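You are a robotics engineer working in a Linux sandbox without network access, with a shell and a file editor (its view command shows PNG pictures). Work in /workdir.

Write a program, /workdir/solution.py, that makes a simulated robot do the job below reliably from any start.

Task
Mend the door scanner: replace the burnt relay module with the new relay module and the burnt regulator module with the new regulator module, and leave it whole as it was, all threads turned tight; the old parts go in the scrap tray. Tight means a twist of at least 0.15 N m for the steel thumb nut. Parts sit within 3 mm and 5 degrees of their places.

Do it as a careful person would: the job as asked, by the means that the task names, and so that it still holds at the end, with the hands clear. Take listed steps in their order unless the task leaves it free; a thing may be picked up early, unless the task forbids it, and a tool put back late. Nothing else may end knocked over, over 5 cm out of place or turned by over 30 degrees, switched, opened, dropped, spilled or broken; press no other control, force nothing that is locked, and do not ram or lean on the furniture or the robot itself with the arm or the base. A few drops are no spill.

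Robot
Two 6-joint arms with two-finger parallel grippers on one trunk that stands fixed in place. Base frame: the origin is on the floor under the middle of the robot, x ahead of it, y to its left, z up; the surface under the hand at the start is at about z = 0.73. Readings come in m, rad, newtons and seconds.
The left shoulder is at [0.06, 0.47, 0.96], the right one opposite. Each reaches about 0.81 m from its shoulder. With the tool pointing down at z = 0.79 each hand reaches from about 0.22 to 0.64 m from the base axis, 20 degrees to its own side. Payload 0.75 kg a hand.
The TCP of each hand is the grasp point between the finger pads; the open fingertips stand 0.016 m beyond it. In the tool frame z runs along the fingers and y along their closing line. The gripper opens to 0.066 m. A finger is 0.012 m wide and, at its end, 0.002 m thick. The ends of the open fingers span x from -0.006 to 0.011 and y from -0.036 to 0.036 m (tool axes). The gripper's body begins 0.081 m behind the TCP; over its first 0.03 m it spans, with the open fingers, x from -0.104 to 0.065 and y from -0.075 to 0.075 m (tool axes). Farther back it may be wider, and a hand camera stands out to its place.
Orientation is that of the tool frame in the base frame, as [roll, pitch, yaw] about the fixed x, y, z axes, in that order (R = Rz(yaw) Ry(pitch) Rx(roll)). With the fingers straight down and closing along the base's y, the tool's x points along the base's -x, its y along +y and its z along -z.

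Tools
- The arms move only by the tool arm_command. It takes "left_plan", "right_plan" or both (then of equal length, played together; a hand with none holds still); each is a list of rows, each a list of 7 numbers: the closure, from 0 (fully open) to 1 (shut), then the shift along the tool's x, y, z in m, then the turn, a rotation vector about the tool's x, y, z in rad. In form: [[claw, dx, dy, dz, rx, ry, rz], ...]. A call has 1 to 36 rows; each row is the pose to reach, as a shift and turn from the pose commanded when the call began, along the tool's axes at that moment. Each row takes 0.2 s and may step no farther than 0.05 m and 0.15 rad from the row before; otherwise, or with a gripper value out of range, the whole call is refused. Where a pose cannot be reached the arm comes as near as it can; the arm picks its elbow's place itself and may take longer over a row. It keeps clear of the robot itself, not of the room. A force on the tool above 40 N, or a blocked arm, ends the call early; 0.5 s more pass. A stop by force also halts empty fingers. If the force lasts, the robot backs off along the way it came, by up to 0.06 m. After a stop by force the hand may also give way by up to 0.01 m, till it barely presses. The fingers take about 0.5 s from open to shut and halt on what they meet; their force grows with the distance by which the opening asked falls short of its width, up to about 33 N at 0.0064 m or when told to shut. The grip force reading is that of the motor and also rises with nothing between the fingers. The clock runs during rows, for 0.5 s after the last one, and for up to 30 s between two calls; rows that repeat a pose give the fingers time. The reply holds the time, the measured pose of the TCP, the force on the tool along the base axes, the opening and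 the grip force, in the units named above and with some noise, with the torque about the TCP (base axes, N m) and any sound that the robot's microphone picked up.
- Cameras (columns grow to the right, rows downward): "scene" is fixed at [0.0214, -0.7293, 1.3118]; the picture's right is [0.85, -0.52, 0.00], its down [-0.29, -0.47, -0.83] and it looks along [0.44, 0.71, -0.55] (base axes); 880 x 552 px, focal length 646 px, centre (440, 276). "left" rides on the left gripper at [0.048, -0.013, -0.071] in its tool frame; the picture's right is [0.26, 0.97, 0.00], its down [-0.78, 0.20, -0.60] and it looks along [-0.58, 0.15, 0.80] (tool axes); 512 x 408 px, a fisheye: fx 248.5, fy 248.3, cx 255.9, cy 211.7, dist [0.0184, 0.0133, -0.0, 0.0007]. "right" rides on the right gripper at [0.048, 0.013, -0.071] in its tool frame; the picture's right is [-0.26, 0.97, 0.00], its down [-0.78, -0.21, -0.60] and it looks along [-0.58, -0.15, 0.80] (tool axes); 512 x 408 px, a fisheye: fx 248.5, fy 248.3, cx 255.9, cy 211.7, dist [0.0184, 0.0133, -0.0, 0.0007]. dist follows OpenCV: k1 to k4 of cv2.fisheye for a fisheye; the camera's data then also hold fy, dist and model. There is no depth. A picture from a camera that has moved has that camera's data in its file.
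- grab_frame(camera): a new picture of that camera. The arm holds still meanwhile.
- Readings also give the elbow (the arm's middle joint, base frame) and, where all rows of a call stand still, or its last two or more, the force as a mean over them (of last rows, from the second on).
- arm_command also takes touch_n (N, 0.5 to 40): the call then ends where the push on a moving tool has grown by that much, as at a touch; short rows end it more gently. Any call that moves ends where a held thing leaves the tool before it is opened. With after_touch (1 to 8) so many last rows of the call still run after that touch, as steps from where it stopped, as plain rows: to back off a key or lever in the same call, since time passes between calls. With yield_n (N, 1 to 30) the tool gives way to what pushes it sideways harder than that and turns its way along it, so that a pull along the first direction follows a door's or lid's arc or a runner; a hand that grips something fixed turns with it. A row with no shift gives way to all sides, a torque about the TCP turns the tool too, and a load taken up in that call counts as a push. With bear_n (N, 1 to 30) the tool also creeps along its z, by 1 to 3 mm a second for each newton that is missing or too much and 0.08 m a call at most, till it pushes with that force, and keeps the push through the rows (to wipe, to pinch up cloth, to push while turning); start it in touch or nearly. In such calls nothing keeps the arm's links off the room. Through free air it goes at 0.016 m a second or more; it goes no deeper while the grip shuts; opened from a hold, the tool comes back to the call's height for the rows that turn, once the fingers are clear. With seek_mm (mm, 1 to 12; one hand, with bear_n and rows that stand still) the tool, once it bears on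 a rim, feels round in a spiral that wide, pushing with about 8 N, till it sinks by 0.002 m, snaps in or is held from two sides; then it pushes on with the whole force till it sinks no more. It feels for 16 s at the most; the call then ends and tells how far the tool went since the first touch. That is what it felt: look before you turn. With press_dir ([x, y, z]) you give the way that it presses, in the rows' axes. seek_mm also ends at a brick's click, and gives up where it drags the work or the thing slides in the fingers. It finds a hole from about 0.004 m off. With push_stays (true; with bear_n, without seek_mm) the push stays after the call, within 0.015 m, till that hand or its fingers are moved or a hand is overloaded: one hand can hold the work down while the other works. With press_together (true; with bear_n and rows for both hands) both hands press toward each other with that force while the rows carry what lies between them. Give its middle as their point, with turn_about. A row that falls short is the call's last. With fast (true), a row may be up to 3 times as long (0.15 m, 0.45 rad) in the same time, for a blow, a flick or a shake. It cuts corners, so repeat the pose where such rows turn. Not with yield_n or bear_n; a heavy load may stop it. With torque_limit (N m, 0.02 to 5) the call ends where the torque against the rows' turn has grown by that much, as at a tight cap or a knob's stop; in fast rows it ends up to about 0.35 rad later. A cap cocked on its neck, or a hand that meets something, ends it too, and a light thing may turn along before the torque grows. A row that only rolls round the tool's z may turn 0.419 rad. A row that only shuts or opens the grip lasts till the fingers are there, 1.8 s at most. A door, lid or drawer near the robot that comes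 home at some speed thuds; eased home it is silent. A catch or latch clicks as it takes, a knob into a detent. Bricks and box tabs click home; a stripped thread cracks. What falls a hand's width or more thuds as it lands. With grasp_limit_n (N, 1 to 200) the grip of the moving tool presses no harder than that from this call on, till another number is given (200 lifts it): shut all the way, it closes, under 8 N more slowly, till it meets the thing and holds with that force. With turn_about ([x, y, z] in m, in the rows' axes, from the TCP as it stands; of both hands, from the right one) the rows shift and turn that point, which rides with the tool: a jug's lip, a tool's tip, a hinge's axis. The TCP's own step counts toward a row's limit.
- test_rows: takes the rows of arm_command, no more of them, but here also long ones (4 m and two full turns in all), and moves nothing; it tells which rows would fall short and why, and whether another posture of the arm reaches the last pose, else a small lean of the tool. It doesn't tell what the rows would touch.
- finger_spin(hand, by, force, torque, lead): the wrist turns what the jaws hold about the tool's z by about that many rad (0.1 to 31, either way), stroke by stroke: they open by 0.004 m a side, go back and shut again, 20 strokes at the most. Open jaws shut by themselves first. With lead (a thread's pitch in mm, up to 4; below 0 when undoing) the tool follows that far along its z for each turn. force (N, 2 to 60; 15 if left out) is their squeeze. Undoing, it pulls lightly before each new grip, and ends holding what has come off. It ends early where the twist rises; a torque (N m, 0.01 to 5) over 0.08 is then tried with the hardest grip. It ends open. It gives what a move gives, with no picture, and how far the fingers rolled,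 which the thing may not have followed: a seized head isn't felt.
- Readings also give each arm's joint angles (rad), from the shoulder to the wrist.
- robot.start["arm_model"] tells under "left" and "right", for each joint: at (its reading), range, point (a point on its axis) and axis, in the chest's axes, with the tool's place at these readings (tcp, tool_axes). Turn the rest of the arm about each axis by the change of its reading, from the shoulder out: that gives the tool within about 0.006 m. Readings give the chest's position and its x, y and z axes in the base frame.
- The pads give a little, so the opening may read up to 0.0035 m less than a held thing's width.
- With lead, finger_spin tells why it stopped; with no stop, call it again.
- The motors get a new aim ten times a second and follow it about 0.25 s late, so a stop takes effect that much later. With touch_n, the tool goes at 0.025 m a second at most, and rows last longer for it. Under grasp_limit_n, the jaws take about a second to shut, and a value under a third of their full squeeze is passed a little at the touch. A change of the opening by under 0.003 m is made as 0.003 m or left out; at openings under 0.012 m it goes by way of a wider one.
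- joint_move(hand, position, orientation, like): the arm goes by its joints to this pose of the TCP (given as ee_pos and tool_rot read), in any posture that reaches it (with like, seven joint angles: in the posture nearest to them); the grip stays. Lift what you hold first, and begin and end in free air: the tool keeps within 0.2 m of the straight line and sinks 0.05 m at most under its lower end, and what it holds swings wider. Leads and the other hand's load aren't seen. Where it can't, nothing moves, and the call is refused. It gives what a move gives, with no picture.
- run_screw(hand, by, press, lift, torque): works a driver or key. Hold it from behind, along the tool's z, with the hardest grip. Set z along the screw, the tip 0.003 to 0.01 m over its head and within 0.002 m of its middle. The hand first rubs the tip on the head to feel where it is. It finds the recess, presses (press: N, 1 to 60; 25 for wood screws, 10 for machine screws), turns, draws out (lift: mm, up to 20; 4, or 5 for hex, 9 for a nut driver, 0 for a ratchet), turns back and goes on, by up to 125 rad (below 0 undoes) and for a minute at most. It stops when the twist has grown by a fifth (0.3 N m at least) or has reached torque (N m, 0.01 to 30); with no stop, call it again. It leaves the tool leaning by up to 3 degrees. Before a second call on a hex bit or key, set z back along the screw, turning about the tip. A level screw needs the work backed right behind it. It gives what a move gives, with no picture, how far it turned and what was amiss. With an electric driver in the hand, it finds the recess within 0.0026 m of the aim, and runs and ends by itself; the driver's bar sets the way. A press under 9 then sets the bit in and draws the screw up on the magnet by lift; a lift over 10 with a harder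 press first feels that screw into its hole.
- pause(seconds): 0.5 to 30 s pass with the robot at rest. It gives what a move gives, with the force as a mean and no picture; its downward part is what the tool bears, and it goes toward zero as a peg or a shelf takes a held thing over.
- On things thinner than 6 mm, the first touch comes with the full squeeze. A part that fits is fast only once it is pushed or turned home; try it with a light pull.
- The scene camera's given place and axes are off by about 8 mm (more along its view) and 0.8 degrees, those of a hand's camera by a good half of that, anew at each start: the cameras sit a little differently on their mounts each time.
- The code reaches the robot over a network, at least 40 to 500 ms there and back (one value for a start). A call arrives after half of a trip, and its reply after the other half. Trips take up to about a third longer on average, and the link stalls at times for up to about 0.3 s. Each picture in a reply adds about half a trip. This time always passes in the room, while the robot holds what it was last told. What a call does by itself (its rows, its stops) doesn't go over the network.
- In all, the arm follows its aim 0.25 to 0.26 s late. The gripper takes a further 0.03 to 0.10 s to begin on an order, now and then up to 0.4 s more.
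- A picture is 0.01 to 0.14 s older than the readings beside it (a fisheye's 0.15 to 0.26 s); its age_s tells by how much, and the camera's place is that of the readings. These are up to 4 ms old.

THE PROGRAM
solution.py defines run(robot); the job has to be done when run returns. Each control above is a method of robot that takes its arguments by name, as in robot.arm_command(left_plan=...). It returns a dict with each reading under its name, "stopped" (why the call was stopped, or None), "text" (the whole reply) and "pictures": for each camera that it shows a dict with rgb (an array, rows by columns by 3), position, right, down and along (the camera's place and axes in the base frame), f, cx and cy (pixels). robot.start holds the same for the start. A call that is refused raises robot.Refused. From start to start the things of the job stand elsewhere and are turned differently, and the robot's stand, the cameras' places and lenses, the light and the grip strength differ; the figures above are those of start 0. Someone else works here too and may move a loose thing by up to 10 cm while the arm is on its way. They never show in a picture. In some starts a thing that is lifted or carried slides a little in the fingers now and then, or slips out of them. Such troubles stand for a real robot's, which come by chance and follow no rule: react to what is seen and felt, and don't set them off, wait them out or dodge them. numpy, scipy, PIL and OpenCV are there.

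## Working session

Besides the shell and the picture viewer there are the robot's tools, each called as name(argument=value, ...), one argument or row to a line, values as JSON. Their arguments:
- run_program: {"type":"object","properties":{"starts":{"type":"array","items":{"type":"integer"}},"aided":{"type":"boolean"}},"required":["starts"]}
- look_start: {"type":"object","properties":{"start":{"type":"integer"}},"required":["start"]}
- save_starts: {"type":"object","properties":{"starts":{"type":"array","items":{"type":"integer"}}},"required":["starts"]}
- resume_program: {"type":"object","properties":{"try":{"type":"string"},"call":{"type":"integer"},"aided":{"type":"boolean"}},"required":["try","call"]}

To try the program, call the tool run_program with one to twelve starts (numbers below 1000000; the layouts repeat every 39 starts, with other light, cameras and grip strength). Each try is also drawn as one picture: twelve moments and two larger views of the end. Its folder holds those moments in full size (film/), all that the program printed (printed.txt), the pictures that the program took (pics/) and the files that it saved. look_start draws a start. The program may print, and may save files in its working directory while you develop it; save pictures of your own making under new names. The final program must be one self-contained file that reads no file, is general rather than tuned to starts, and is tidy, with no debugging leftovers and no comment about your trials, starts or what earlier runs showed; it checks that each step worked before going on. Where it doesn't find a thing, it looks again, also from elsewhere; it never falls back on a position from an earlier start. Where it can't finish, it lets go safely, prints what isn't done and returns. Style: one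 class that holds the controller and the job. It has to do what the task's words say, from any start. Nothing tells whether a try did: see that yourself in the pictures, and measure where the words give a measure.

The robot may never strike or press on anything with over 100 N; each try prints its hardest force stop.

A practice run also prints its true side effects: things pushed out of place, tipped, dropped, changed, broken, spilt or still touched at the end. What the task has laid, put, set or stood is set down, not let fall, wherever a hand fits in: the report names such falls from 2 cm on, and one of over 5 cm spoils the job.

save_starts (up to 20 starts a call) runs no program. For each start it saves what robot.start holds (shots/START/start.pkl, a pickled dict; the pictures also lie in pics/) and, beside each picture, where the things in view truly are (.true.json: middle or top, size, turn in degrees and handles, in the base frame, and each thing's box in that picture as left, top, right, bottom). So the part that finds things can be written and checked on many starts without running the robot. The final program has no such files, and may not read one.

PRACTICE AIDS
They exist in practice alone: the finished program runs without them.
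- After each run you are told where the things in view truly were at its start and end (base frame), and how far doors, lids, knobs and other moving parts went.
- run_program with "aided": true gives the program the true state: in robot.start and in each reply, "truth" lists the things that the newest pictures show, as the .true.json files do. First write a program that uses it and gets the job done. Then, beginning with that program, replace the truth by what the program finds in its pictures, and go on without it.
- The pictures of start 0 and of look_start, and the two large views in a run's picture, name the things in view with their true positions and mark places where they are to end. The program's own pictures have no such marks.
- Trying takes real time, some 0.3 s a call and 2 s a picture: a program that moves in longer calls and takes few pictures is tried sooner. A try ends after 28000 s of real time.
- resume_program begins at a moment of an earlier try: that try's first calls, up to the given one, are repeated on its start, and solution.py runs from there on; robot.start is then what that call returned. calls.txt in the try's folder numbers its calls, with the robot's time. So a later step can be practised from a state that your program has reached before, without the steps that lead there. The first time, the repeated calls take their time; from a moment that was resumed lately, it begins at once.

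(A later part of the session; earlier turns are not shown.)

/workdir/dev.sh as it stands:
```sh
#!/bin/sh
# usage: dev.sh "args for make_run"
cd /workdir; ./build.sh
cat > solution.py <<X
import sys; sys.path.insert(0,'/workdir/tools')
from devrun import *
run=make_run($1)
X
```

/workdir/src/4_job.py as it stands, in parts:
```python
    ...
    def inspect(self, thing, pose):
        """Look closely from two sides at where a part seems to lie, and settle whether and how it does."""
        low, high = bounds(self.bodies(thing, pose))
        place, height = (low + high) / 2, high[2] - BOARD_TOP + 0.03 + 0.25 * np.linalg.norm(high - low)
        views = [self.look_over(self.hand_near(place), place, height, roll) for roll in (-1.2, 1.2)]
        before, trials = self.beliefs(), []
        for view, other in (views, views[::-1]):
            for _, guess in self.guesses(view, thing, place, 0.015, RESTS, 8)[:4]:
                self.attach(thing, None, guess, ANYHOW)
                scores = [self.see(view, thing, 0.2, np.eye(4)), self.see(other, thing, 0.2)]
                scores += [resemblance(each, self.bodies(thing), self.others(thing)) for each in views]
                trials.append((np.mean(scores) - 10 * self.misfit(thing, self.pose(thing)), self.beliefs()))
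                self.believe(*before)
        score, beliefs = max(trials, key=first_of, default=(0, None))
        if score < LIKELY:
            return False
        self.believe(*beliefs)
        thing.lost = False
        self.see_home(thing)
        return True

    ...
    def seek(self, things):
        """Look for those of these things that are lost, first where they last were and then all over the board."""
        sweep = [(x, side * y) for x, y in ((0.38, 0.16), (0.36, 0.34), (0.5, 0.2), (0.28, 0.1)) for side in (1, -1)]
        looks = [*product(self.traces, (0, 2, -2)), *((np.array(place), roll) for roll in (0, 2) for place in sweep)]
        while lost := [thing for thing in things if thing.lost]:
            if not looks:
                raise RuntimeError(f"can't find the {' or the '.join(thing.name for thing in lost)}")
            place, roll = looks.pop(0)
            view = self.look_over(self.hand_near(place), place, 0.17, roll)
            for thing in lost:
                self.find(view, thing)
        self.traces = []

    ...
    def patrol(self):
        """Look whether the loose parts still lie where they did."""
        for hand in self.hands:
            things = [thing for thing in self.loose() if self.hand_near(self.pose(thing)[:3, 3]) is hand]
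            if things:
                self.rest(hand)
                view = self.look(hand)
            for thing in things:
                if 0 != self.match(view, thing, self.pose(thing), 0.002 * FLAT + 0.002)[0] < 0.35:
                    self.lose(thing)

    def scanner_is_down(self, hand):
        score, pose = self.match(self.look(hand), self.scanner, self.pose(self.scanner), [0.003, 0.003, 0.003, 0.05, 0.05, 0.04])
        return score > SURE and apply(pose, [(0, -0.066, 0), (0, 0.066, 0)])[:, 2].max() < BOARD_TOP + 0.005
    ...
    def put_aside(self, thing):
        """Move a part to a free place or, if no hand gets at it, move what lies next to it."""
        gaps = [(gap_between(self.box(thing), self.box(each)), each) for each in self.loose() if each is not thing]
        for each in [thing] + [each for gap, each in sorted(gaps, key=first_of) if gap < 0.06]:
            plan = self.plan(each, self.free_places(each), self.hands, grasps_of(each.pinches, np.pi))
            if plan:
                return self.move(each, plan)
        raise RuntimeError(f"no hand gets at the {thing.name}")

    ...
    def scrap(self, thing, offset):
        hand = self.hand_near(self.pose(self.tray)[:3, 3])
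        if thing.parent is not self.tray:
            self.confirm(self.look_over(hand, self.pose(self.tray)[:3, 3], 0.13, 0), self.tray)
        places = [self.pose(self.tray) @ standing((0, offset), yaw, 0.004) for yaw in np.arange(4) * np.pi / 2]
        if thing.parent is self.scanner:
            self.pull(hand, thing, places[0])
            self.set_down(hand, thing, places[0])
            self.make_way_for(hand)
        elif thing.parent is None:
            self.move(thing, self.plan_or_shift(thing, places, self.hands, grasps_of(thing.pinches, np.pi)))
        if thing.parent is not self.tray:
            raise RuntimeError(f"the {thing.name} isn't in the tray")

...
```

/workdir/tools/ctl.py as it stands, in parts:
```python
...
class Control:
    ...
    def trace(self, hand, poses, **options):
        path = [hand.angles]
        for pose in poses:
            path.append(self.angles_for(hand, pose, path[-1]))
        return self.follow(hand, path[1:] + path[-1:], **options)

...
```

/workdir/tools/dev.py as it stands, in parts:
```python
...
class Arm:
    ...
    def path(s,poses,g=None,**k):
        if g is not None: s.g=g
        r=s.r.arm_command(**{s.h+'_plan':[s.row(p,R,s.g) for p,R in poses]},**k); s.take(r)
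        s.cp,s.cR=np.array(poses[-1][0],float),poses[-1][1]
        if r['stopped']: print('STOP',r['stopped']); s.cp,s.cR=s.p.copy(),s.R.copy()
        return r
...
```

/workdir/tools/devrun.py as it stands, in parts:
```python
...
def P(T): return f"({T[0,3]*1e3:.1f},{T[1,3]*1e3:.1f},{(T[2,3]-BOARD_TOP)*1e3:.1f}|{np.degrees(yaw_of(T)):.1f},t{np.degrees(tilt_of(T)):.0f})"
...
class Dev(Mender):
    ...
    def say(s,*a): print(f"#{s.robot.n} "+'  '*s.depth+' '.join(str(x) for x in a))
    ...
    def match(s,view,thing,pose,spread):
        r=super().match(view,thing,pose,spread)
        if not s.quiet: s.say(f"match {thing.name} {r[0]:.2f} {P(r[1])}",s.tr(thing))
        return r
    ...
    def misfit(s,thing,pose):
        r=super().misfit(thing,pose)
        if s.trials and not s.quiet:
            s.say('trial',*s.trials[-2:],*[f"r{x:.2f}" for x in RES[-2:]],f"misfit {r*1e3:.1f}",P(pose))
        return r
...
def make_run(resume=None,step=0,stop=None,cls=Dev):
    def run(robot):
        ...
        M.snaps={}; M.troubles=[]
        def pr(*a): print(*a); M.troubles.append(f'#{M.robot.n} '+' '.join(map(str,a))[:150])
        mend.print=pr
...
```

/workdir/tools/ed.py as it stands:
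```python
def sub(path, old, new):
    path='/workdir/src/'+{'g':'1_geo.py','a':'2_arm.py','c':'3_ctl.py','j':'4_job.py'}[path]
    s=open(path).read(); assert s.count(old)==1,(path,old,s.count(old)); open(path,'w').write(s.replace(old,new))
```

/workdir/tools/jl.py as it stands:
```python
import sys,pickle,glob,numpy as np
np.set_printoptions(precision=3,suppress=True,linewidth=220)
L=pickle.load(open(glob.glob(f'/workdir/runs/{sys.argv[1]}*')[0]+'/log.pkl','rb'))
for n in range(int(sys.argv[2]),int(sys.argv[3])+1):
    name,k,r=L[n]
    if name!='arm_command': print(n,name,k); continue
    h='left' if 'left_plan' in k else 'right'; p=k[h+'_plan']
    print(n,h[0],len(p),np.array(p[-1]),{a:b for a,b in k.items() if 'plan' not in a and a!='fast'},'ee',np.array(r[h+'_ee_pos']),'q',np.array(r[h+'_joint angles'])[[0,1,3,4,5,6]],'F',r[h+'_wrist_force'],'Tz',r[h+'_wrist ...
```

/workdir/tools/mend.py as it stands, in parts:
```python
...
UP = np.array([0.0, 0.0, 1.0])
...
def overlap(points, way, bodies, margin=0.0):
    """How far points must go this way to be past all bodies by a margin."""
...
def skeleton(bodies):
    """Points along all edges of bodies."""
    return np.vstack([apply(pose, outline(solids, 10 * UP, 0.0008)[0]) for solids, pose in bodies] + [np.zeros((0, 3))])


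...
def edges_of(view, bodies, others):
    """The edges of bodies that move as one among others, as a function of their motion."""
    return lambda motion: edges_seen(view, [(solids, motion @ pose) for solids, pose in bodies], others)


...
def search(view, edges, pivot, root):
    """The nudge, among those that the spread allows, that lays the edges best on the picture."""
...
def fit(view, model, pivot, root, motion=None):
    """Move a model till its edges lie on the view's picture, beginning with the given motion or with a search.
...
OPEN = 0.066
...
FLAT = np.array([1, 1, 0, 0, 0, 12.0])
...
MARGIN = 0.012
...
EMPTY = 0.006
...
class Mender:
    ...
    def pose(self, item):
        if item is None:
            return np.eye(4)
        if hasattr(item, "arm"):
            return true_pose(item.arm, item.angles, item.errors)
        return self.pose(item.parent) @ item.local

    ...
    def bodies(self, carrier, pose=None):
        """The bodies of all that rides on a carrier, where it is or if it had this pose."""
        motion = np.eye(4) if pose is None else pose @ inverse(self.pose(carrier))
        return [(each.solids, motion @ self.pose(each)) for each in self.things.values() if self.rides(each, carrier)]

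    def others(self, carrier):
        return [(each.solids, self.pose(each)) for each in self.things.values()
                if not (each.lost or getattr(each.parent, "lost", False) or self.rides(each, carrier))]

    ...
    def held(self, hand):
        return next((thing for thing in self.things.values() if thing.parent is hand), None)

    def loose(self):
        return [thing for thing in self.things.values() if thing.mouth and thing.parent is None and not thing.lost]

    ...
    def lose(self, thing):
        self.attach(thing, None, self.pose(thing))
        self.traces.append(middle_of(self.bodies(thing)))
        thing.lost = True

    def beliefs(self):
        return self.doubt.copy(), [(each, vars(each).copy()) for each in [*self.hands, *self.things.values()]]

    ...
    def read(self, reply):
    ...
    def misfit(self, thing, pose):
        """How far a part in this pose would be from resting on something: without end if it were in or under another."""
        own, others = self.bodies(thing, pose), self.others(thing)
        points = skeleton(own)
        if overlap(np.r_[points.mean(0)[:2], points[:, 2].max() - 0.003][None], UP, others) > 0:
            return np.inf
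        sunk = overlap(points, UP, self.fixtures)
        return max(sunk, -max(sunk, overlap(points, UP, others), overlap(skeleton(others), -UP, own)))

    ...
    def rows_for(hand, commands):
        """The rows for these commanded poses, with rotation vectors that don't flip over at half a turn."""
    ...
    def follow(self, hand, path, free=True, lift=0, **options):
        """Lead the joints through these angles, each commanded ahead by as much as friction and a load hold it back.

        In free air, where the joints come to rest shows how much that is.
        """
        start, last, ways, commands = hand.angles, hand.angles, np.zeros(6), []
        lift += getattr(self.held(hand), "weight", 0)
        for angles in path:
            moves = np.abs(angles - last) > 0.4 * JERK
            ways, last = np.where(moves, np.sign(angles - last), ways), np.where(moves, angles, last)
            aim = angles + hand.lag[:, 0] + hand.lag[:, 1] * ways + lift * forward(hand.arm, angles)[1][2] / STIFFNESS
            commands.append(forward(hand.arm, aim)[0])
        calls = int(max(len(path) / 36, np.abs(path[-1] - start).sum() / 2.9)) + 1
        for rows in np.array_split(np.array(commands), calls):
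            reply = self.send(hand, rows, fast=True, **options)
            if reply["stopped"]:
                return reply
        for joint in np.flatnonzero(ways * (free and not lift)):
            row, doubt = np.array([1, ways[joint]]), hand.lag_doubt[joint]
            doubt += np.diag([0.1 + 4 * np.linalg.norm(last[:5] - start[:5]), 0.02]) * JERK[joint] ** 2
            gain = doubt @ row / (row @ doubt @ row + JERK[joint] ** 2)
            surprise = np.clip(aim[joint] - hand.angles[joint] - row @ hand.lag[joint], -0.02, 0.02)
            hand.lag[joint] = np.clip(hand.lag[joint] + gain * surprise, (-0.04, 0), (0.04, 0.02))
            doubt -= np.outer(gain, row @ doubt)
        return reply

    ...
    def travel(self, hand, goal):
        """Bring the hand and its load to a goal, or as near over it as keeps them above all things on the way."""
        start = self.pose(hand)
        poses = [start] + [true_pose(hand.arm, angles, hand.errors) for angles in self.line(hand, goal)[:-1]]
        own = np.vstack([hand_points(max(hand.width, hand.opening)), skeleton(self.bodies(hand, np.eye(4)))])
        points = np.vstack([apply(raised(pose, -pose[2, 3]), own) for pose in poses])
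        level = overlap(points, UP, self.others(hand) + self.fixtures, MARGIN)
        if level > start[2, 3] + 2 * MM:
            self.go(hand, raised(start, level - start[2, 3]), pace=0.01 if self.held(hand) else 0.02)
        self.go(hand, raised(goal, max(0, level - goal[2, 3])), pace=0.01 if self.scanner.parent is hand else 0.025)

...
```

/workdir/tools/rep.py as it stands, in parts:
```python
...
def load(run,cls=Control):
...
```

```bash
cd /workdir && python3 tools/jl.py 037_start46 858 875 | cut -c1-200; python3 tools/jl.py 037_start43 61 86 | cut -c1-200; grep -h "see . scanner" -B1 runs/037*/trace.txt | grep -A1 "set_down . *[a-z]* scanner" | grep see | sed 's/  */ /g' | cut -c1-140
```

```text
858 r 2 [ 0.     0.001 -0.001  0.006 -0.005  0.006  0.014] {} ee [0.372 0.01  0.796] q [ 0.977  0.977  0.874  0.051  1.281 -0.483] F [-6.0, -9.0, 1.6] Tz 0.02 w 0.066 
859 r 2 [ 1. -0.  0. -0.  0.  0.  0.] {'grasp_limit_n': 200} ee [0.371 0.011 0.796] q [ 0.979  0.977  0.873  0.052  1.281 -0.482] F [0.2, 2.2, 5.8] Tz -0.02 w 0.0572 
860 r 4 [ 1.    -0.01  -0.001 -0.037  0.018 -0.042 -0.001] {} ee [0.37 0.01 0.8 ] q [ 0.981  0.976  0.864  0.052  1.304 -0.48 ] F [0.7, 0.8, -11.0] Tz -0.02 w 0.0572 
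861 r 18 [ 1.     0.114 -0.115 -0.006  0.016  0.01  -0.032] {} ee [ 0.462 -0.104  0.797] q [ 0.717  0.864  1.094  0.065  1.19  -0.794] F [10.5, 12.1, -11.0] Tz -0.04 w 0.0572 
862 grab_frame {'camera': 'right'}
863 r 2 [ 1.    -0.002  0.001  0.011 -0.011  0.009  0.008] {} ee [ 0.469 -0.109  0.8  ] q [ 0.703  0.862  1.086  0.059  1.196 -0.794] F [-4.9, -4.5, -8.6] Tz -0.02 w 0.0572 
864 r 2 [ 1.     0.002  0.001  0.007 -0.014  0.01  -0.   ] {} ee [ 0.469 -0.108  0.8  ] q [ 0.702  0.867  1.075  0.063  1.204 -0.798] F [-8.2, -6.6, -6.6] Tz -0.01 w 0.0572 
865 r 2 [ 1.    -0.002 -0.001 -0.008  0.004 -0.009 -0.001] {} ee [ 0.47  -0.108  0.803] q [ 0.7    0.869  1.061  0.063  1.216 -0.798] F [-6.3, -4.8, -8.0] Tz 0.0 w 0.0572 
866 r 2 [ 1.     0.004  0.002  0.015 -0.023  0.021  0.004] {} ee [ 0.47  -0.109  0.797] q [ 0.7    0.887  1.049  0.065  1.227 -0.798] F [-9.2, -7.7, -2.2] Tz 0.07 w 0.0572 
867 r 2 [ 1.    -0.003 -0.002 -0.015  0.009 -0.012 -0.005] {} ee [ 0.471 -0.108  0.8  ] q [ 0.7    0.888  1.033  0.065  1.244 -0.798] F [-4.3, -4.3, -8.3] Tz 0.03 w 0.0572 
868 r 2 [ 1.    -0.    -0.    -0.    -0.003  0.004 -0.001] {} ee [ 0.47  -0.108  0.801] q [ 0.7    0.888  1.031  0.065  1.251 -0.798] F [-5.0, -5.1, -7.8] Tz -0.01 w 0.0572 
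869 r 2 [ 1.    -0.    -0.    -0.    -0.    -0.001 -0.   ] {} ee [ 0.471 -0.108  0.802] q [ 0.7    0.888  1.026  0.065  1.255 -0.798] F [-5.7, -5.0, -7.7] Tz -0.05 w 0.0572 
870 r 3 [ 1.    -0.006 -0.002 -0.016  0.008 -0.015 -0.004] {} ee [ 0.475 -0.103  0.816] q [ 0.7    0.888  0.979  0.072  1.293 -0.798] F [-4.9, -4.0, -9.0] Tz -0.01 w 0.0572 
871 r 18 [ 1.    -0.104  0.117  0.025  0.004  0.014  0.027] {} ee [0.372 0.012 0.811] q [ 0.979  0.969  0.841  0.051  1.326 -0.483] F [-5.6, -8.4, -6.5] Tz -0.01 w 0.0572 
872 grab_frame {'camera': 'right'}
873 r 2 [ 1.     0.003  0.001  0.015 -0.009  0.013 -0.006] {} ee [0.371 0.012 0.8  ] q [ 0.981  0.986  0.841  0.047  1.312 -0.483] F [1.2, -0.6, -4.8] Tz -0.02 w 0.0572 
874 r 2 [ 1.     0.001 -0.001  0.001  0.001  0.003  0.005] {} ee [0.37  0.011 0.796] q [ 0.981  0.995  0.838  0.047  1.318 -0.483] F [-8.5, -12.0, -2.6] Tz -0.01 w 0.0572 
875 r 4 [ 1.    -0.001 -0.     0.001 -0.001 -0.001 -0.   ] {} ee [0.371 0.012 0.796] q [ 0.981  1.004  0.82   0.047  1.326 -0.482] F [-5.8, -11.6, -2.5] Tz 0.0 w 0.0572 
61 l 2 [ 0.    -0.    -0.001 -0.004  0.003 -0.002 -0.005] {} ee [0.518 0.085 0.791] q [ 0.658  1.009  0.841  0.138  1.178 -0.974] F [2.2, -2.2, -0.7] Tz 0.04 w 0.066 
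62 l 2 [ 1.  0. -0. -0.  0.  0.  0.] {'grasp_limit_n': 200} ee [0.517 0.086 0.79 ] q [ 0.656  1.009  0.84   0.14   1.183 -0.977] F [-0.8, 0.8, 0.0] Tz -0.02 w 0.0572 
63 l 4 [ 1.    -0.01   0.006 -0.03  -0.027 -0.022  0.006] {} ee [0.517 0.086 0.797] q [ 0.656  1.011  0.815  0.14   1.218 -0.976] F [1.9, -1.2, -10.5] Tz 0.04 w 0.0572 
64 l 18 [ 1.    -0.088 -0.136  0.016 -0.006 -0.019  0.001] {} ee [0.392 0.007 0.79 ] q [ 0.92   0.862  1.129  0.098  1.007 -0.696] F [9.9, -9.4, -10.8] Tz 0.11 w 0.0572 
65 grab_frame {'camera': 'left'}
66 l 3 [1.    0.002 0.001 0.013 0.004 0.017 0.006] {} ee [ 0.387 -0.003  0.797] q [ 0.939  0.862  1.105  0.089  1.016 -0.698] F [-4.3, 6.4, 0.6] Tz 0.04 w 0.0572 
67 l 2 [ 1.     0.005 -0.004  0.007  0.016  0.021 -0.005] {} ee [ 0.387 -0.003  0.797] q [ 0.939  0.862  1.105  0.091  1.016 -0.696] F [-2.0, 3.4, 0.4] Tz -0.03 w 0.0572 
68 l 2 [ 1.     0.     0.     0.     0.002 -0.    -0.001] {} ee [ 0.387 -0.003  0.797] q [ 0.939  0.862  1.105  0.093  1.016 -0.696] F [0.5, -1.2, 1.3] Tz -0.03 w 0.0572 
69 l 2 [ 1.  0.  0.  0.  0. -0. -0.] {} ee [ 0.387 -0.003  0.797] q [ 0.939  0.862  1.107  0.093  1.016 -0.696] F [1.0, -0.6, 1.3] Tz 0.01 w 0.0572 
70 l 2 [ 1.  0. -0.  0. -0. -0.  0.] {} ee [ 0.387 -0.003  0.797] q [ 0.939  0.862  1.107  0.093  1.016 -0.696] F [0.8, -1.4, 1.3] Tz 0.04 w 0.0572 
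71 l 2 [ 1.  0. -0.  0.  0.  0.  0.] {} ee [ 0.387 -0.003  0.797] q [ 0.939  0.862  1.107  0.093  1.014 -0.696] F [0.4, -0.6, 1.5] Tz 0.01 w 0.0572 
72 l 2 [ 1.     0.    -0.     0.    -0.    -0.001  0.   ] {} ee [ 0.387 -0.003  0.797] q [ 0.939  0.862  1.107  0.093  1.014 -0.696] F [1.2, -1.1, 1.3] Tz 0.0 w 0.0572 
73 l 2 [ 1. -0. -0. -0. -0. -0.  0.] {} ee [ 0.387 -0.003  0.797] q [ 0.939  0.862  1.107  0.093  1.014 -0.696] F [-0.5, 1.4, 0.1] Tz -0.03 w 0.0572 
74 l 3 [ 1.    -0.008  0.007 -0.022 -0.025 -0.025  0.003] {} ee [ 0.387 -0.002  0.798] q [ 0.939  0.862  1.103  0.087  1.025 -0.693] F [2.3, -3.6, -10.3] Tz -0.01 w 0.0572 
75 l 18 [ 1.     0.093  0.13  -0.004  0.025  0.029 -0.006] {} ee [0.512 0.073 0.808] q [ 0.679  1.007  0.785  0.133  1.237 -0.955] F [-12.5, 5.6, -2.9] Tz 0.06 w 0.0576 
76 grab_frame {'camera': 'left'}
77 l 2 [ 1.    -0.01   0.002 -0.009 -0.026 -0.012  0.021] {} ee [0.52  0.079 0.808] q [ 0.668  1.011  0.775  0.117  1.234 -0.962] F [-4.6, 3.4, -7.3] Tz 0.04 w 0.0576 
78 l 2 [ 1.    -0.002 -0.001 -0.004  0.003 -0.002  0.006] {} ee [0.52  0.077 0.812] q [ 0.67   1.011  0.761  0.12   1.246 -0.967] F [5.8, -4.1, -0.8] Tz -0.04 w 0.0571 
79 l 2 [ 1.     0.005 -0.003  0.012  0.019  0.015 -0.007] {} ee [0.52  0.077 0.812] q [ 0.67   1.012  0.756  0.12   1.255 -0.969] F [-5.5, 4.1, 0.0] Tz 0.07 w 0.0571 
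80 l 2 [ 1.    -0.     0.    -0.     0.001 -0.001 -0.003] {} ee [0.52  0.077 0.812] q [ 0.67   1.014  0.754  0.12   1.255 -0.969] F [-8.4, 6.5, 0.2] Tz 0.06 w 0.0571 
81 l 2 [ 1. -0.  0.  0.  0.  0. -0.] {} ee [0.52  0.077 0.812] q [ 0.67   1.014  0.754  0.12   1.255 -0.969] F [-8.1, 5.9, 1.1] Tz 0.03 w 0.0571 
82 l 2 [ 1.  0.  0. -0.  0.  0.  0.] {} ee [0.52  0.077 0.812] q [ 0.67   1.014  0.754  0.12   1.255 -0.969] F [-7.9, 5.2, 0.0] Tz 0.06 w 0.0571 
83 l 2 [ 1.  0.  0.  0.  0. -0. -0.] {} ee [0.52  0.077 0.812] q [ 0.67   1.014  0.752  0.12   1.255 -0.969] F [-7.5, 5.0, -0.4] Tz 0.02 w 0.0571 
84 l 4 [ 1.    -0.     0.001  0.001  0.001  0.001  0.005] {} ee [0.52  0.077 0.812] q [ 0.67   1.019  0.742  0.12   1.265 -0.967] F [-2.9, 2.0, 1.8] Tz 0.04 w 0.0571 
85 l 2 [ 1.     0.001 -0.    -0.002  0.003  0.006 -0.   ] {} ee [0.52  0.077 0.813] q [ 0.668  1.023  0.737  0.12   1.269 -0.965] F [-6.4, 4.4, -0.7] Tz 0.01 w 0.0571 
86 l 2 [ 0. -0.  0. -0.  0.  0.  0.] {'grasp_limit_n': 200} ee [0.52  0.076 0.814] q [ 0.668  1.023  0.731  0.12   1.274 -0.965] F [-6.3, 5.1, 0.0] Tz 0.03 w 0.066 
#79 see r scanner: ok 0.91 d[-0.3 -1.5 -2.4][ 0.1 0.3 -0.2] (386.5,-9.9,0.2|-2.2,t0) err[ 0.7 1.3 -0.3] dyaw 1.8 tilt 0
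#911 see r scanner: ok 0.78 d[ 0.1 -0.4 0.3][-0. -0.2 -0.3] (471.7,-58.6,11.5|1.0,t0) err[2.7 4.5 0. ] dyaw 1.0 tilt 0
#107 see r scanner: ok 0.88 d[-0. -1.6 -0.4][-0.3 0.1 -0.6] (376.7,-1.1,11.4|-0.3,t1) err[-4.4 0.1 -0.1] dyaw 1.7 tilt 0
#922 see r scanner: ok 0.83 d[ 0.2 0.9 -0.2][ 0.7 -0.2 -0.2] (413.1,-111.7,0.6|1.7,t1) err[-2.5 -0.7 0.1] dyaw 0.7 tilt 1
#65 see l scanner: ok 0.85 d[ 0.1 -0.9 0.4][-0.9 -0.2 0.2] (393.8,8.0,0.0|1.2,t0) err[ 3. 1.9 -0.5] dyaw 0.2 tilt 0
#76 see l scanner: NO 0.06 d[ 0. 1.4 -0.7][-0.5 0. 0. ] (514.6,74.1,17.2|-1.1,t1) err[ 3.6 -5.6 16.7] dyaw -1.1 tilt 2
#111 see l scanner: ok 0.79 d[-0.1 0.5 -0.5][0.1 0.1 0.1] (388.2,4.4,1.6|0.8,t1) err[3.7 0.8 0.1] dyaw -0.2 tilt 1
#967 see l scanner: ok 0.83 d[ 0.1 0.2 -1. ][-0.1 -0.1 -0. ] (522.7,88.7,7.7|-0.7,t0) err[ 2.6 -0.3 0.2] dyaw -0.7 tilt 0
#58 see l scanner: ok 0.87 d[ 0.1 0.1 -0.1][-0.2 -0.2 0.1] (372.5,4.3,4.1|-0.1,t1) err[ 2.6 -0.2 -0.4] dyaw -0.1 tilt 1
#857 see l scanner: ok 0.86 d[ 0.1 0.2 -0.4][-0.3 -0.1 -0. ] (419.9,37.2,10.6|0.1,t0) err[ 3.1 -0.7 0.1] dyaw 0.1 tilt 0
#63 see l scanner: ok 0.81 d[ 0.1 -1.4 2.8][-0.9 -0.3 0.3] (383.1,6.4,0.7|1.1,t0) err[-1. 2.5 0.2] dyaw -0.9 tilt 0
#834 see l scanner: ok 0.77 d[ 0.6 -0.3 -0.9][-0.1 -0.7 0.1] (468.8,37.2,9.2|-0.0,t0) err[ 0.6 1.2 -0.3] dyaw -0.0 tilt 1
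#90 see r scanner: ok 0.83 d[ 0. -0.5 1.4][ 0.1 -0.2 0. ] (376.8,0.6,13.1|0.1,t0) err[-1.5 -1.5 -0.4] dyaw -1.9 tilt 1
#862 see r scanner: ok 0.84 d[-0.1 -1.9 -0.2][0. 0.1 0.2] (460.0,-113.3,0.5|-0.7,t1) err[-3.4 -3.3 -0. ] dyaw -1.7 tilt 1
#872 see r scanner: ok 0.81 d[0. 0.3 0. ][ 0.4 -0. -0. ] (371.9,7.7,14.4|-3.2,t0) err[-0.1 -0.6 -0.1] dyaw -1.2 tilt 0
#904 see r scanner: ok 0.81 d[ 0.1 0.5 -0.5][ 0.7 -0.2 -0. ] (462.2,-120.5,0.7|-1.9,t1) err[-3.4 -2.6 0.2] dyaw -1.9 tilt 1
#63 see l scanner: ok 0.89 d[ 0. -0.7 0.5][-0.7 -0.1 0.1] (380.8,5.9,0.8|1.4,t0) err[-2.9 -1. 0.3] dyaw -1.6 tilt 1
#872 see l scanner: ok 0.74 d[-0.6 0.7 0.3][ 0.1 0.8 -0.1] (465.0,33.6,11.3|-1.6,t1) err[-2.3 -1.3 0.8] dyaw -1.6 tilt 1
#67 see l scanner: ok 0.82 d[-0.2 0.2 0.3][-0.5 0.1 0.1] (372.8,2.2,0.5|0.3,t1) err[ 1.3 2.2 -0. ] dyaw -0.7 tilt 1
#910 see l scanner: ok 0.74 d[ 0.7 0.2 -1.5][-0.2 -0.8 0.1] (473.2,37.9,11.4|-0.5,t1) err[ 3.7 0.2 -0.1] dyaw -0.5 tilt 0
#91 see l scanner: ok 0.91 d[-0. -0.3 1. ][-0.7 -0. -0.1] (378.9,6.3,1.3|1.1,t1) err[0.5 0.2 0.8] dyaw -0.9 tilt 1
#903 see l scanner: ok 0.77 d[ 0.1 -0.3 -0.8][-0.5 -0.1 -0. ] (468.8,36.1,10.9|-0.5,t1) err[ 1.9 -1.6 0.4] dyaw -0.5 tilt 1
#58 see r scanner: ok 0.84 d[0.2 1.8 1.3][ 0.6 -0.3 0. ] (377.2,-6.1,1.2|-1.5,t1) err[ 4.5 2.3 -0.3] dyaw 0.5 tilt 1
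#858 see r scanner: ok 0.79 d[0.1 1.6 1.5][ 0.7 -0.1 -0.1] (422.2,-11.4,11.0|-0.3,t0) err[5.4 3.4 0.5] dyaw -0.3 tilt 0
#63 see r scanner: ok 0.91 d[ 0.2 -0.4 1.3][-0.1 -0.3 0.1] (374.6,-0.3,11.3|-0.1,t0) err[ 1.5 1. -0.2] dyaw -0.1 tilt 1
#858 see r scanner: ok 0.87 d[-0.2 -0.5 -0.4][ 0.5 0.2 -0. ] (419.4,-65.5,0.6|0.4,t1) err[ 1. -1.4 0.1] dyaw -0.6 tilt 1
```

```bash
cd /workdir && cat > tools/insp.py <<'X'
import sys,glob,re
for pat in sys.argv[1:]:
  for d in sorted(glob.glob(f'/workdir/runs/{pat}*')):
    try: L=open(d+'/trace.txt').read().split('\n')
    except Exception: continue
    tr=[]; last=None
    for l in L:
        if ' guesses ' in l and not tr and 'ins' not in (last or ''): g=l
        if ' inspect ' in l: tr=[]; first=re.search(r's (\d\.\d\d)\(',g)[1]; last='ins'
        m=re.search(r'trial (\S+) (\S+) r(\S+) r(\S+) misfit (\S+)',l)
        if m: tr.append([float(x) for x in m.groups()])
        if 'inspected' in l:
            last=None
            sc=lambda t:(sum(x*(x>=.2) for x in t[:2])+t[2]+t[3])/4-t[4]/100
            b=max(tr,key=sc,default=None); tr=[]
            m=re.search(r'inspected (.*) (True|False) .*?(err\[.*?\]|T-|$)',l)
            print(d.split('/')[-1],m[1],m[2],'first',first,b and round(sc(b),2),b,re.sub(' +',' ',m[3]))
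X
python3 tools/insp.py 03[2-7] | sort -k2,3 | cut -c1-130 | awk '$0 !~ /True first 0.[6-9]. 0.[7-9]/'; echo; grep -h "^#[0-9]* match" runs/03[5-7]*/trace.txt | awk '{n=$3" "$4; s=$5; if($3=="cover"||$3=="clamp"||$3=="scanner"){n=$3; s=$4}; h[n" "sprintf("%.1f",int(s*10)/10)]++} END{for(k in h) print k,h[k]}' | sort | tr '\n' ';'
```

```text
035_start28 coil board True first 0.72 0.67 [0.82, 0.74, 0.64, 0.5, 0.6] err[-0.5 -2.2 0.8]
035_start7 coil board True first 0.46 0.64 [0.72, 0.56, 0.48, 0.55, -6.3] err[-1.8 -0.6 0.1]
036_start28 coil board True first 0.46 0.72 [0.59, 0.79, 0.78, 0.77, 1.5] err[-1. -0.1 -0.1]
035_start0 left nut True first 0.50 0.62 [0.83, 0.73, 0.42, 0.52, 0.2] err[ 1.6 -5. 0.5]
035_start0 left nut True first 0.68 0.68 [0.82, 0.74, 0.61, 0.62, 1.5] err[-2.4 -4.7 -1.4]
035_start7 left nut True first 0.64 0.56 [0.9, 0.87, 0.19, 0.28, 0.3] err[3.9 1.4 0.5]
035_start7 left nut True first 0.79 0.68 [0.77, 0.77, 0.54, 0.62, 0.0] err[ 4. -0. 0.]
032_start14 new regulator True first 0.82 0.66 [0.78, 0.87, 0.5, 0.78, 7.7] err[8.4 4.2 1.1]
035_start0 new regulator False first 0.45 0.34 [0.32, 0.12, 0.57, 0.5, 0.6] err[-328. -183. -731.]
035_start24 new regulator False first 0.49 0.42 [0.35, 0.13, 0.45, 0.51, -9.3] err[-268. -309. -731.]
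035_start24 new regulator True first 0.71 0.67 [0.71, 0.86, 0.62, 0.49, 0.0] err[-0.7 0.7 0.1]
035_start28 new regulator True first 0.58 0.62 [0.8, 0.58, 0.59, 0.51, 0.3] err[0.9 2.3 0.3]
037_start42 new regulator False first 0.46 0.37 [0.45, 0.19, 0.52, 0.47, -0.7] err[-270. -336. -731.]
037_start42 new regulator True first 0.46 0.46 [0.21, 0.05, 0.79, 0.79, -0.9] err[ 86.1 -543. 0.8]
037_start49 new regulator True first 0.53 0.78 [0.9, 0.93, 0.66, 0.66, 0.5] err[4.5 0.5 0.6]
032_start18 new relay True first 0.84 0.56 [0.74, 0.51, 0.38, 0.67, 1.6] err[-0.5 -1.8 1.8]
034_start18 new relay True first 0.85 0.56 [0.75, 0.48, 0.4, 0.68, 1.6] err[ 0.9 -0.9 2.3]
037_start40 new relay True first 0.52 0.83 [0.93, 0.86, 0.79, 0.79, 0.9] err[-1. -0. 0.8]
037_start41 new relay False first 0.46 0.44 [0.2, 0.23, 0.71, 0.79, 4.6] err[-392. -9. -731.1]
037_start41 new relay False first 0.47 0.39 [0.27, 0.04, 0.73, 0.63, 2.1] err[-392. -9. -731.1]

clamp 0.0 24;clamp 0.1 5;clamp 0.3 2;clamp 0.4 10;clamp 0.5 21;clamp 0.6 10;clamp 0.7 9;clamp 0.8 5;coil board 0.0 100;coil board 0.4 1;coil board 0.6 6;coil board 0.7 11;coil board 0.8 5;coil board 0.9 3;cover 0.0 115;cover 0.2 4;cover 0.3 24;cover 0.4 11;cover 0.6 6;cover 0.7 2;cover 0.8 1;left nut 0.0 80;left nut 0.6 16;left nut 0.7 36;left nut 0.8 86;new regulator 0.0 13;new regulator 0.4 7;new regulator 0.5 6;new regulator 0.6 16;new regulator 0.7 19;new regulator 0.8 88;new regulator 0.9 49;new relay 0.0 89;new relay 0.8 29;new relay 0.9 46;right nut 0.0 65;right nut 0.6 5;right nut 0.7 37;right nut 0.8 115;scanner 0.4 2;scanner 0.5 25;scanner 0.6 7;
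```

```bash
cd /workdir && grep "^#[0-9]* match \(clamp\|cover\) 0.[123]" runs/03[5-7]*/trace.txt | sed 's/  */ /g; s/.trace.txt//' | cut -c1-140 | head -40; grep -c "lose" runs/037*/trace.txt
```

```text
runs/035_start0:#625 match cover 0.37 (495.9,-118.4,-0.2|0.3,t0) err[ 3.6 -3.4 0. ] dyaw 0.2 tilt 0
runs/035_start0:#665 match cover 0.38 (495.9,-118.6,-0.2|0.3,t0) err[ 3.6 -3.4 0. ] dyaw 0.2 tilt 0
runs/035_start28:#296 match cover 0.25 (496.5,-119.5,0.2|-0.3,t0) err[-4. -1.8 0. ] dyaw -0.4 tilt 0
runs/035_start28:#327 match cover 0.30 (496.2,-119.4,-0.1|-0.4,t0) err[-3.8 -1.8 -0.1] dyaw -0.4 tilt 0
runs/035_start28:#347 match cover 0.30 (496.0,-119.7,0.3|-0.3,t0) err[-4.1 -1.9 0.2] dyaw -0.3 tilt 0
runs/035_start28:#422 match clamp 0.38 (267.4,-149.7,-0.4|-0.3,t0) err[-4.2 0.8 0.5] dyaw -0.4 tilt 0
runs/035_start31:#386 match cover 0.32 (492.6,-110.6,0.3|-0.2,t0) err[ 4.7 -1.5 0. ] dyaw -0.2 tilt 0
runs/035_start31:#483 match cover 0.32 (491.5,-110.0,0.3|-0.2,t1) err[ 4.5 -1.9 -0.1] dyaw -0.3 tilt 0
runs/035_start7:#304 match cover 0.35 (496.9,-113.2,0.1|-0.2,t0) err[-4.7 -3. 0. ] dyaw -1.2 tilt 0
runs/035_start7:#734 match cover 0.38 (496.3,-113.4,-0.0|-0.4,t0) err[-4.9 -3.4 0. ] dyaw -1.4 tilt 0
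runs/036_start28:#745 match cover 0.32 (495.4,-119.8,-0.2|-0.5,t1) err[-4.5 -2.1 -0.2] dyaw -0.5 tilt 0
runs/036_start28:#892 match cover 0.37 (495.3,-120.2,-0.5|-1.0,t0) err[-4.1 -2.6 -0.2] dyaw -0.9 tilt 0
runs/037_start40:#316 match cover 0.29 (500.2,-119.4,0.1|0.0,t0) err[4.7 5.3 0. ] dyaw 1.9 tilt 0
runs/037_start40:#351 match cover 0.27 (500.0,-119.5,0.2|-0.0,t0) err[4.6 5.2 0.2] dyaw 1.9 tilt 0
runs/037_start40:#384 match cover 0.31 (499.9,-119.7,0.1|-0.0,t0) err[4.4 4.7 0.1] dyaw 1.9 tilt 0
runs/037_start40:#438 match cover 0.35 (499.8,-119.0,-0.1|0.2,t0) err[ 5. 4.5 -0. ] dyaw 2.0 tilt 0
runs/037_start40:#477 match cover 0.35 (499.9,-119.4,-0.2|0.1,t0) err[ 5. 4.7 -0. ] dyaw 2.0 tilt 0
runs/037_start41:#331 match cover 0.39 (503.6,-157.2,-0.2|0.3,t0) err[-1.7 1.8 0. ] dyaw 1.2 tilt 0
runs/037_start41:#355 match cover 0.39 (503.7,-156.9,-0.1|0.3,t0) err[-1.8 2. 0. ] dyaw 1.2 tilt 0
runs/037_start41:#509 match clamp 0.39 (269.1,-141.6,-0.1|-0.0,t0) err[-2.4 -1.1 0.5] dyaw 1.1 tilt 0
runs/037_start43:#448 match cover 0.37 (507.3,130.4,0.3|-0.6,t0) err[3.5 0.2 0. ] dyaw -0.4 tilt 0
runs/037_start43:#531 match cover 0.35 (506.6,130.8,-0.0|-0.2,t0) err[3.6 0.4 0. ] dyaw -0.3 tilt 0
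runs/037_start44:#288 match cover 0.32 (494.7,-121.3,-0.4|-0.5,t0) err[ 1.5 -1. 0. ] dyaw -0.3 tilt 0
runs/037_start44:#324 match cover 0.33 (494.5,-121.7,-0.4|-0.5,t0) err[ 1.4 -1.2 0. ] dyaw -0.3 tilt 0
runs/037_start47:#302 match cover 0.33 (503.2,125.1,-0.2|0.3,t0) err[ 0.9 -2.9 0. ] dyaw -0.7 tilt 0
runs/037_start47:#338 match cover 0.29 (503.3,125.5,-0.1|0.4,t0) err[ 0.8 -2.9 0.1] dyaw -0.6 tilt 0
runs/037_start47:#375 match cover 0.33 (503.2,125.3,-0.3|0.4,t0) err[ 0.9 -3. -0. ] dyaw -0.7 tilt 0
runs/037_start47:#425 match clamp 0.19 (555.8,-213.7,-0.8|-0.7,t0) err[-5.4 -4.3 0.5] dyaw -1.1 tilt 0
runs/037_start47:#505 match clamp 0.18 (559.0,-214.6,-0.0|0.1,t3) err[-5.8 -4.7 0.1] dyaw -1.1 tilt 0
runs/037_start48:#354 match clamp 0.16 (556.1,-202.5,0.6|0.3,t0) err[-2.7 -1. 0.5] dyaw -1.0 tilt 0
runs/037_start48:#450 match clamp 0.17 (553.4,-200.1,-0.7|-0.4,t2) err[-2.1 -1.3 0.3] dyaw -1.0 tilt 0
runs/037_start48:#499 match clamp 0.16 (553.5,-201.0,-0.9|-0.3,t1) err[-2. -1.7 0.1] dyaw -1.0 tilt 0
runs/037_start51:#382 match cover 0.33 (493.3,-113.8,0.2|0.3,t0) err[ 1.5 -1.7 0. ] dyaw -0.7 tilt 0
runs/037_start51:#474 match cover 0.36 (493.1,-114.6,0.1|0.3,t1) err[ 1.4 -2.2 -0. ] dyaw -0.7 tilt 0
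runs/037_start51:#522 match cover 0.36 (493.0,-114.7,0.0|0.3,t0) err[ 1.4 -2.1 -0. ] dyaw -0.7 tilt 0
runs/037_start40/trace.txt:3
runs/037_start41/trace.txt:2
runs/037_start42/trace.txt:0
runs/037_start43/trace.txt:2
runs/037_start44/trace.txt:2
runs/037_start45/trace.txt:0
runs/037_start46/trace.txt:0
runs/037_start47/trace.txt:5
runs/037_start48/trace.txt:4
runs/037_start49/trace.txt:0
runs/037_start50/trace.txt:0
runs/037_start51/trace.txt:1
```

```bash
cd /workdir && cat > /tmp/e3.py <<'X'
import sys; sys.path.insert(0,'/workdir/tools')
from ed import sub
sub('j','''                trials.append((np.mean(scores) - 10 * self.misfit(thing, self.pose(thing)), self.beliefs()))''',
'''                trials.append((np.average(scores, weights=(2, 2, 1, 1)) - 10 * self.misfit(thing, self.pose(thing)), self.beliefs()))''')
sub('c','''        return max(sunk, -max(sunk, overlap(points, UP, others), overlap(skeleton(others), -UP, own)))''',
'''        return max(0, sunk, -max(sunk, overlap(points, UP, others), overlap(skeleton(others), -UP, own)))''')
sub('j','''            for thing in things:
                if 0 != self.match(view, thing, self.pose(thing), 0.002 * FLAT + 0.002)[0] < 0.35:
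                    self.lose(thing)
''','''            for thing in things:
                model = edges_of(view, self.bodies(thing), self.others(thing))
                share = fit(view, model, self.pose(thing)[:3, 3], np.diag(0.002 * FLAT + 0.002))[1]
                if share is not None and share < 0.25:
                    self.lose(thing)
''')
sub('j','''        while lost := [thing for thing in things if thing.lost]:
''','''        if self.setbacks > 2:
            np.random.default_rng(self.setbacks).shuffle(looks)
        while lost := [thing for thing in things if thing.lost]:
''')
sub('j','''        raise RuntimeError(f"no hand gets at the {thing.name}")''','''        if thing.parent is None:
            self.lose(thing)
        raise RuntimeError(f"no hand gets at the {thing.name}")''')
sub('c','''        level = overlap(points, UP, self.others(hand) + self.fixtures, MARGIN)
''','''        level = overlap(points, UP, self.others(hand) + self.fixtures, MARGIN) + 0.0022 * self.load(hand)
''')
sub('c','''        lift += getattr(self.held(hand), "weight", 0)
''','''        lift += self.load(hand)
''')
sub('c','''pace=0.01 if self.scanner.parent is hand else 0.025)''','''pace=0.01 if self.load(hand) else 0.025)''')
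sub('c','''    def loose(self):''','''    def load(self, hand):
        return getattr(self.held(hand), "weight", 0)

    def loose(self):''')
X
python3 /tmp/e3.py && cat >> tools/devrun.py <<'X'

class Dropper(Dev):
    """opens the fingers in mid-travel: DROPS = {thing name: [(which carry, share of the way)]}"""
    DROPS={}
    def take(s,hand,thing,grasp,goal):
        super().take(hand,thing,grasp,goal)
        s.carries=getattr(s,'carries',{}); s.carries[thing.name]=s.carries.get(thing.name,0)+1
        if not hasattr(s,'drops'):
            s.drops=s.choose()
            s.say('DROPS',s.drops)
        s.armed=s.drops.pop((thing.name,s.carries[thing.name]),None)
    def choose(s): return dict(s.DROPS)
    def send(s,hand,commands,**o):
        far=np.linalg.norm((commands[-1]-hand.command)[:2,3])
        if getattr(s,'armed',None) is not None and s.held(hand) and far>0.03:
            k=int(s.armed*(len(commands)-2)); s.armed=None
            rows=s.rows_for(hand,commands[:k+2]); key=hand.name+'_plan'
            for r in rows[key][k:]: r[0]=max(0,1-(hand.width+0.012)/OPEN)
            s.say('INJECT drop',s.held(hand).name,'at',P(s.pose(s.held(hand))),'row',k,'of',len(commands))
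            s.read(s.robot.arm_command(**rows,**o)); hand.command=commands[k+1]; hand.resting=False
            name=s.held(hand).name; s.armed=None
            s.read(s.robot.arm_command(**s.rows_for(hand,[hand.command]*3)))
            if hand.width<EMPTY: raise RuntimeError(f"the {name} was DROPPED")
            s.say('caught again'); commands=commands[k+1:]
        return super().send(hand,commands,**o)
class RandomDropper(Dropper):
    def choose(s):
        rng=np.random.default_rng(int(abs(s.hands[0].skew).sum()*1e9)%2**31)
        c=[(n,k) for n in('cover','coil board','clamp','left nut','right nut') for k in(1,2)]+[(n,1) for n in('burnt relay','burnt regulator','new relay','new regulator')]
        return {c[i]:round(rng.random(),2) for i in rng.permutation(len(c))[:3]}
X
sed -i 's/def pr(\*a): print(\*a); M.troubles.append/def pr(*a): print(*a); M.troubles.append/' tools/devrun.py; ./dev.sh "cls=RandomDropper"
```

```text
(no output)
```

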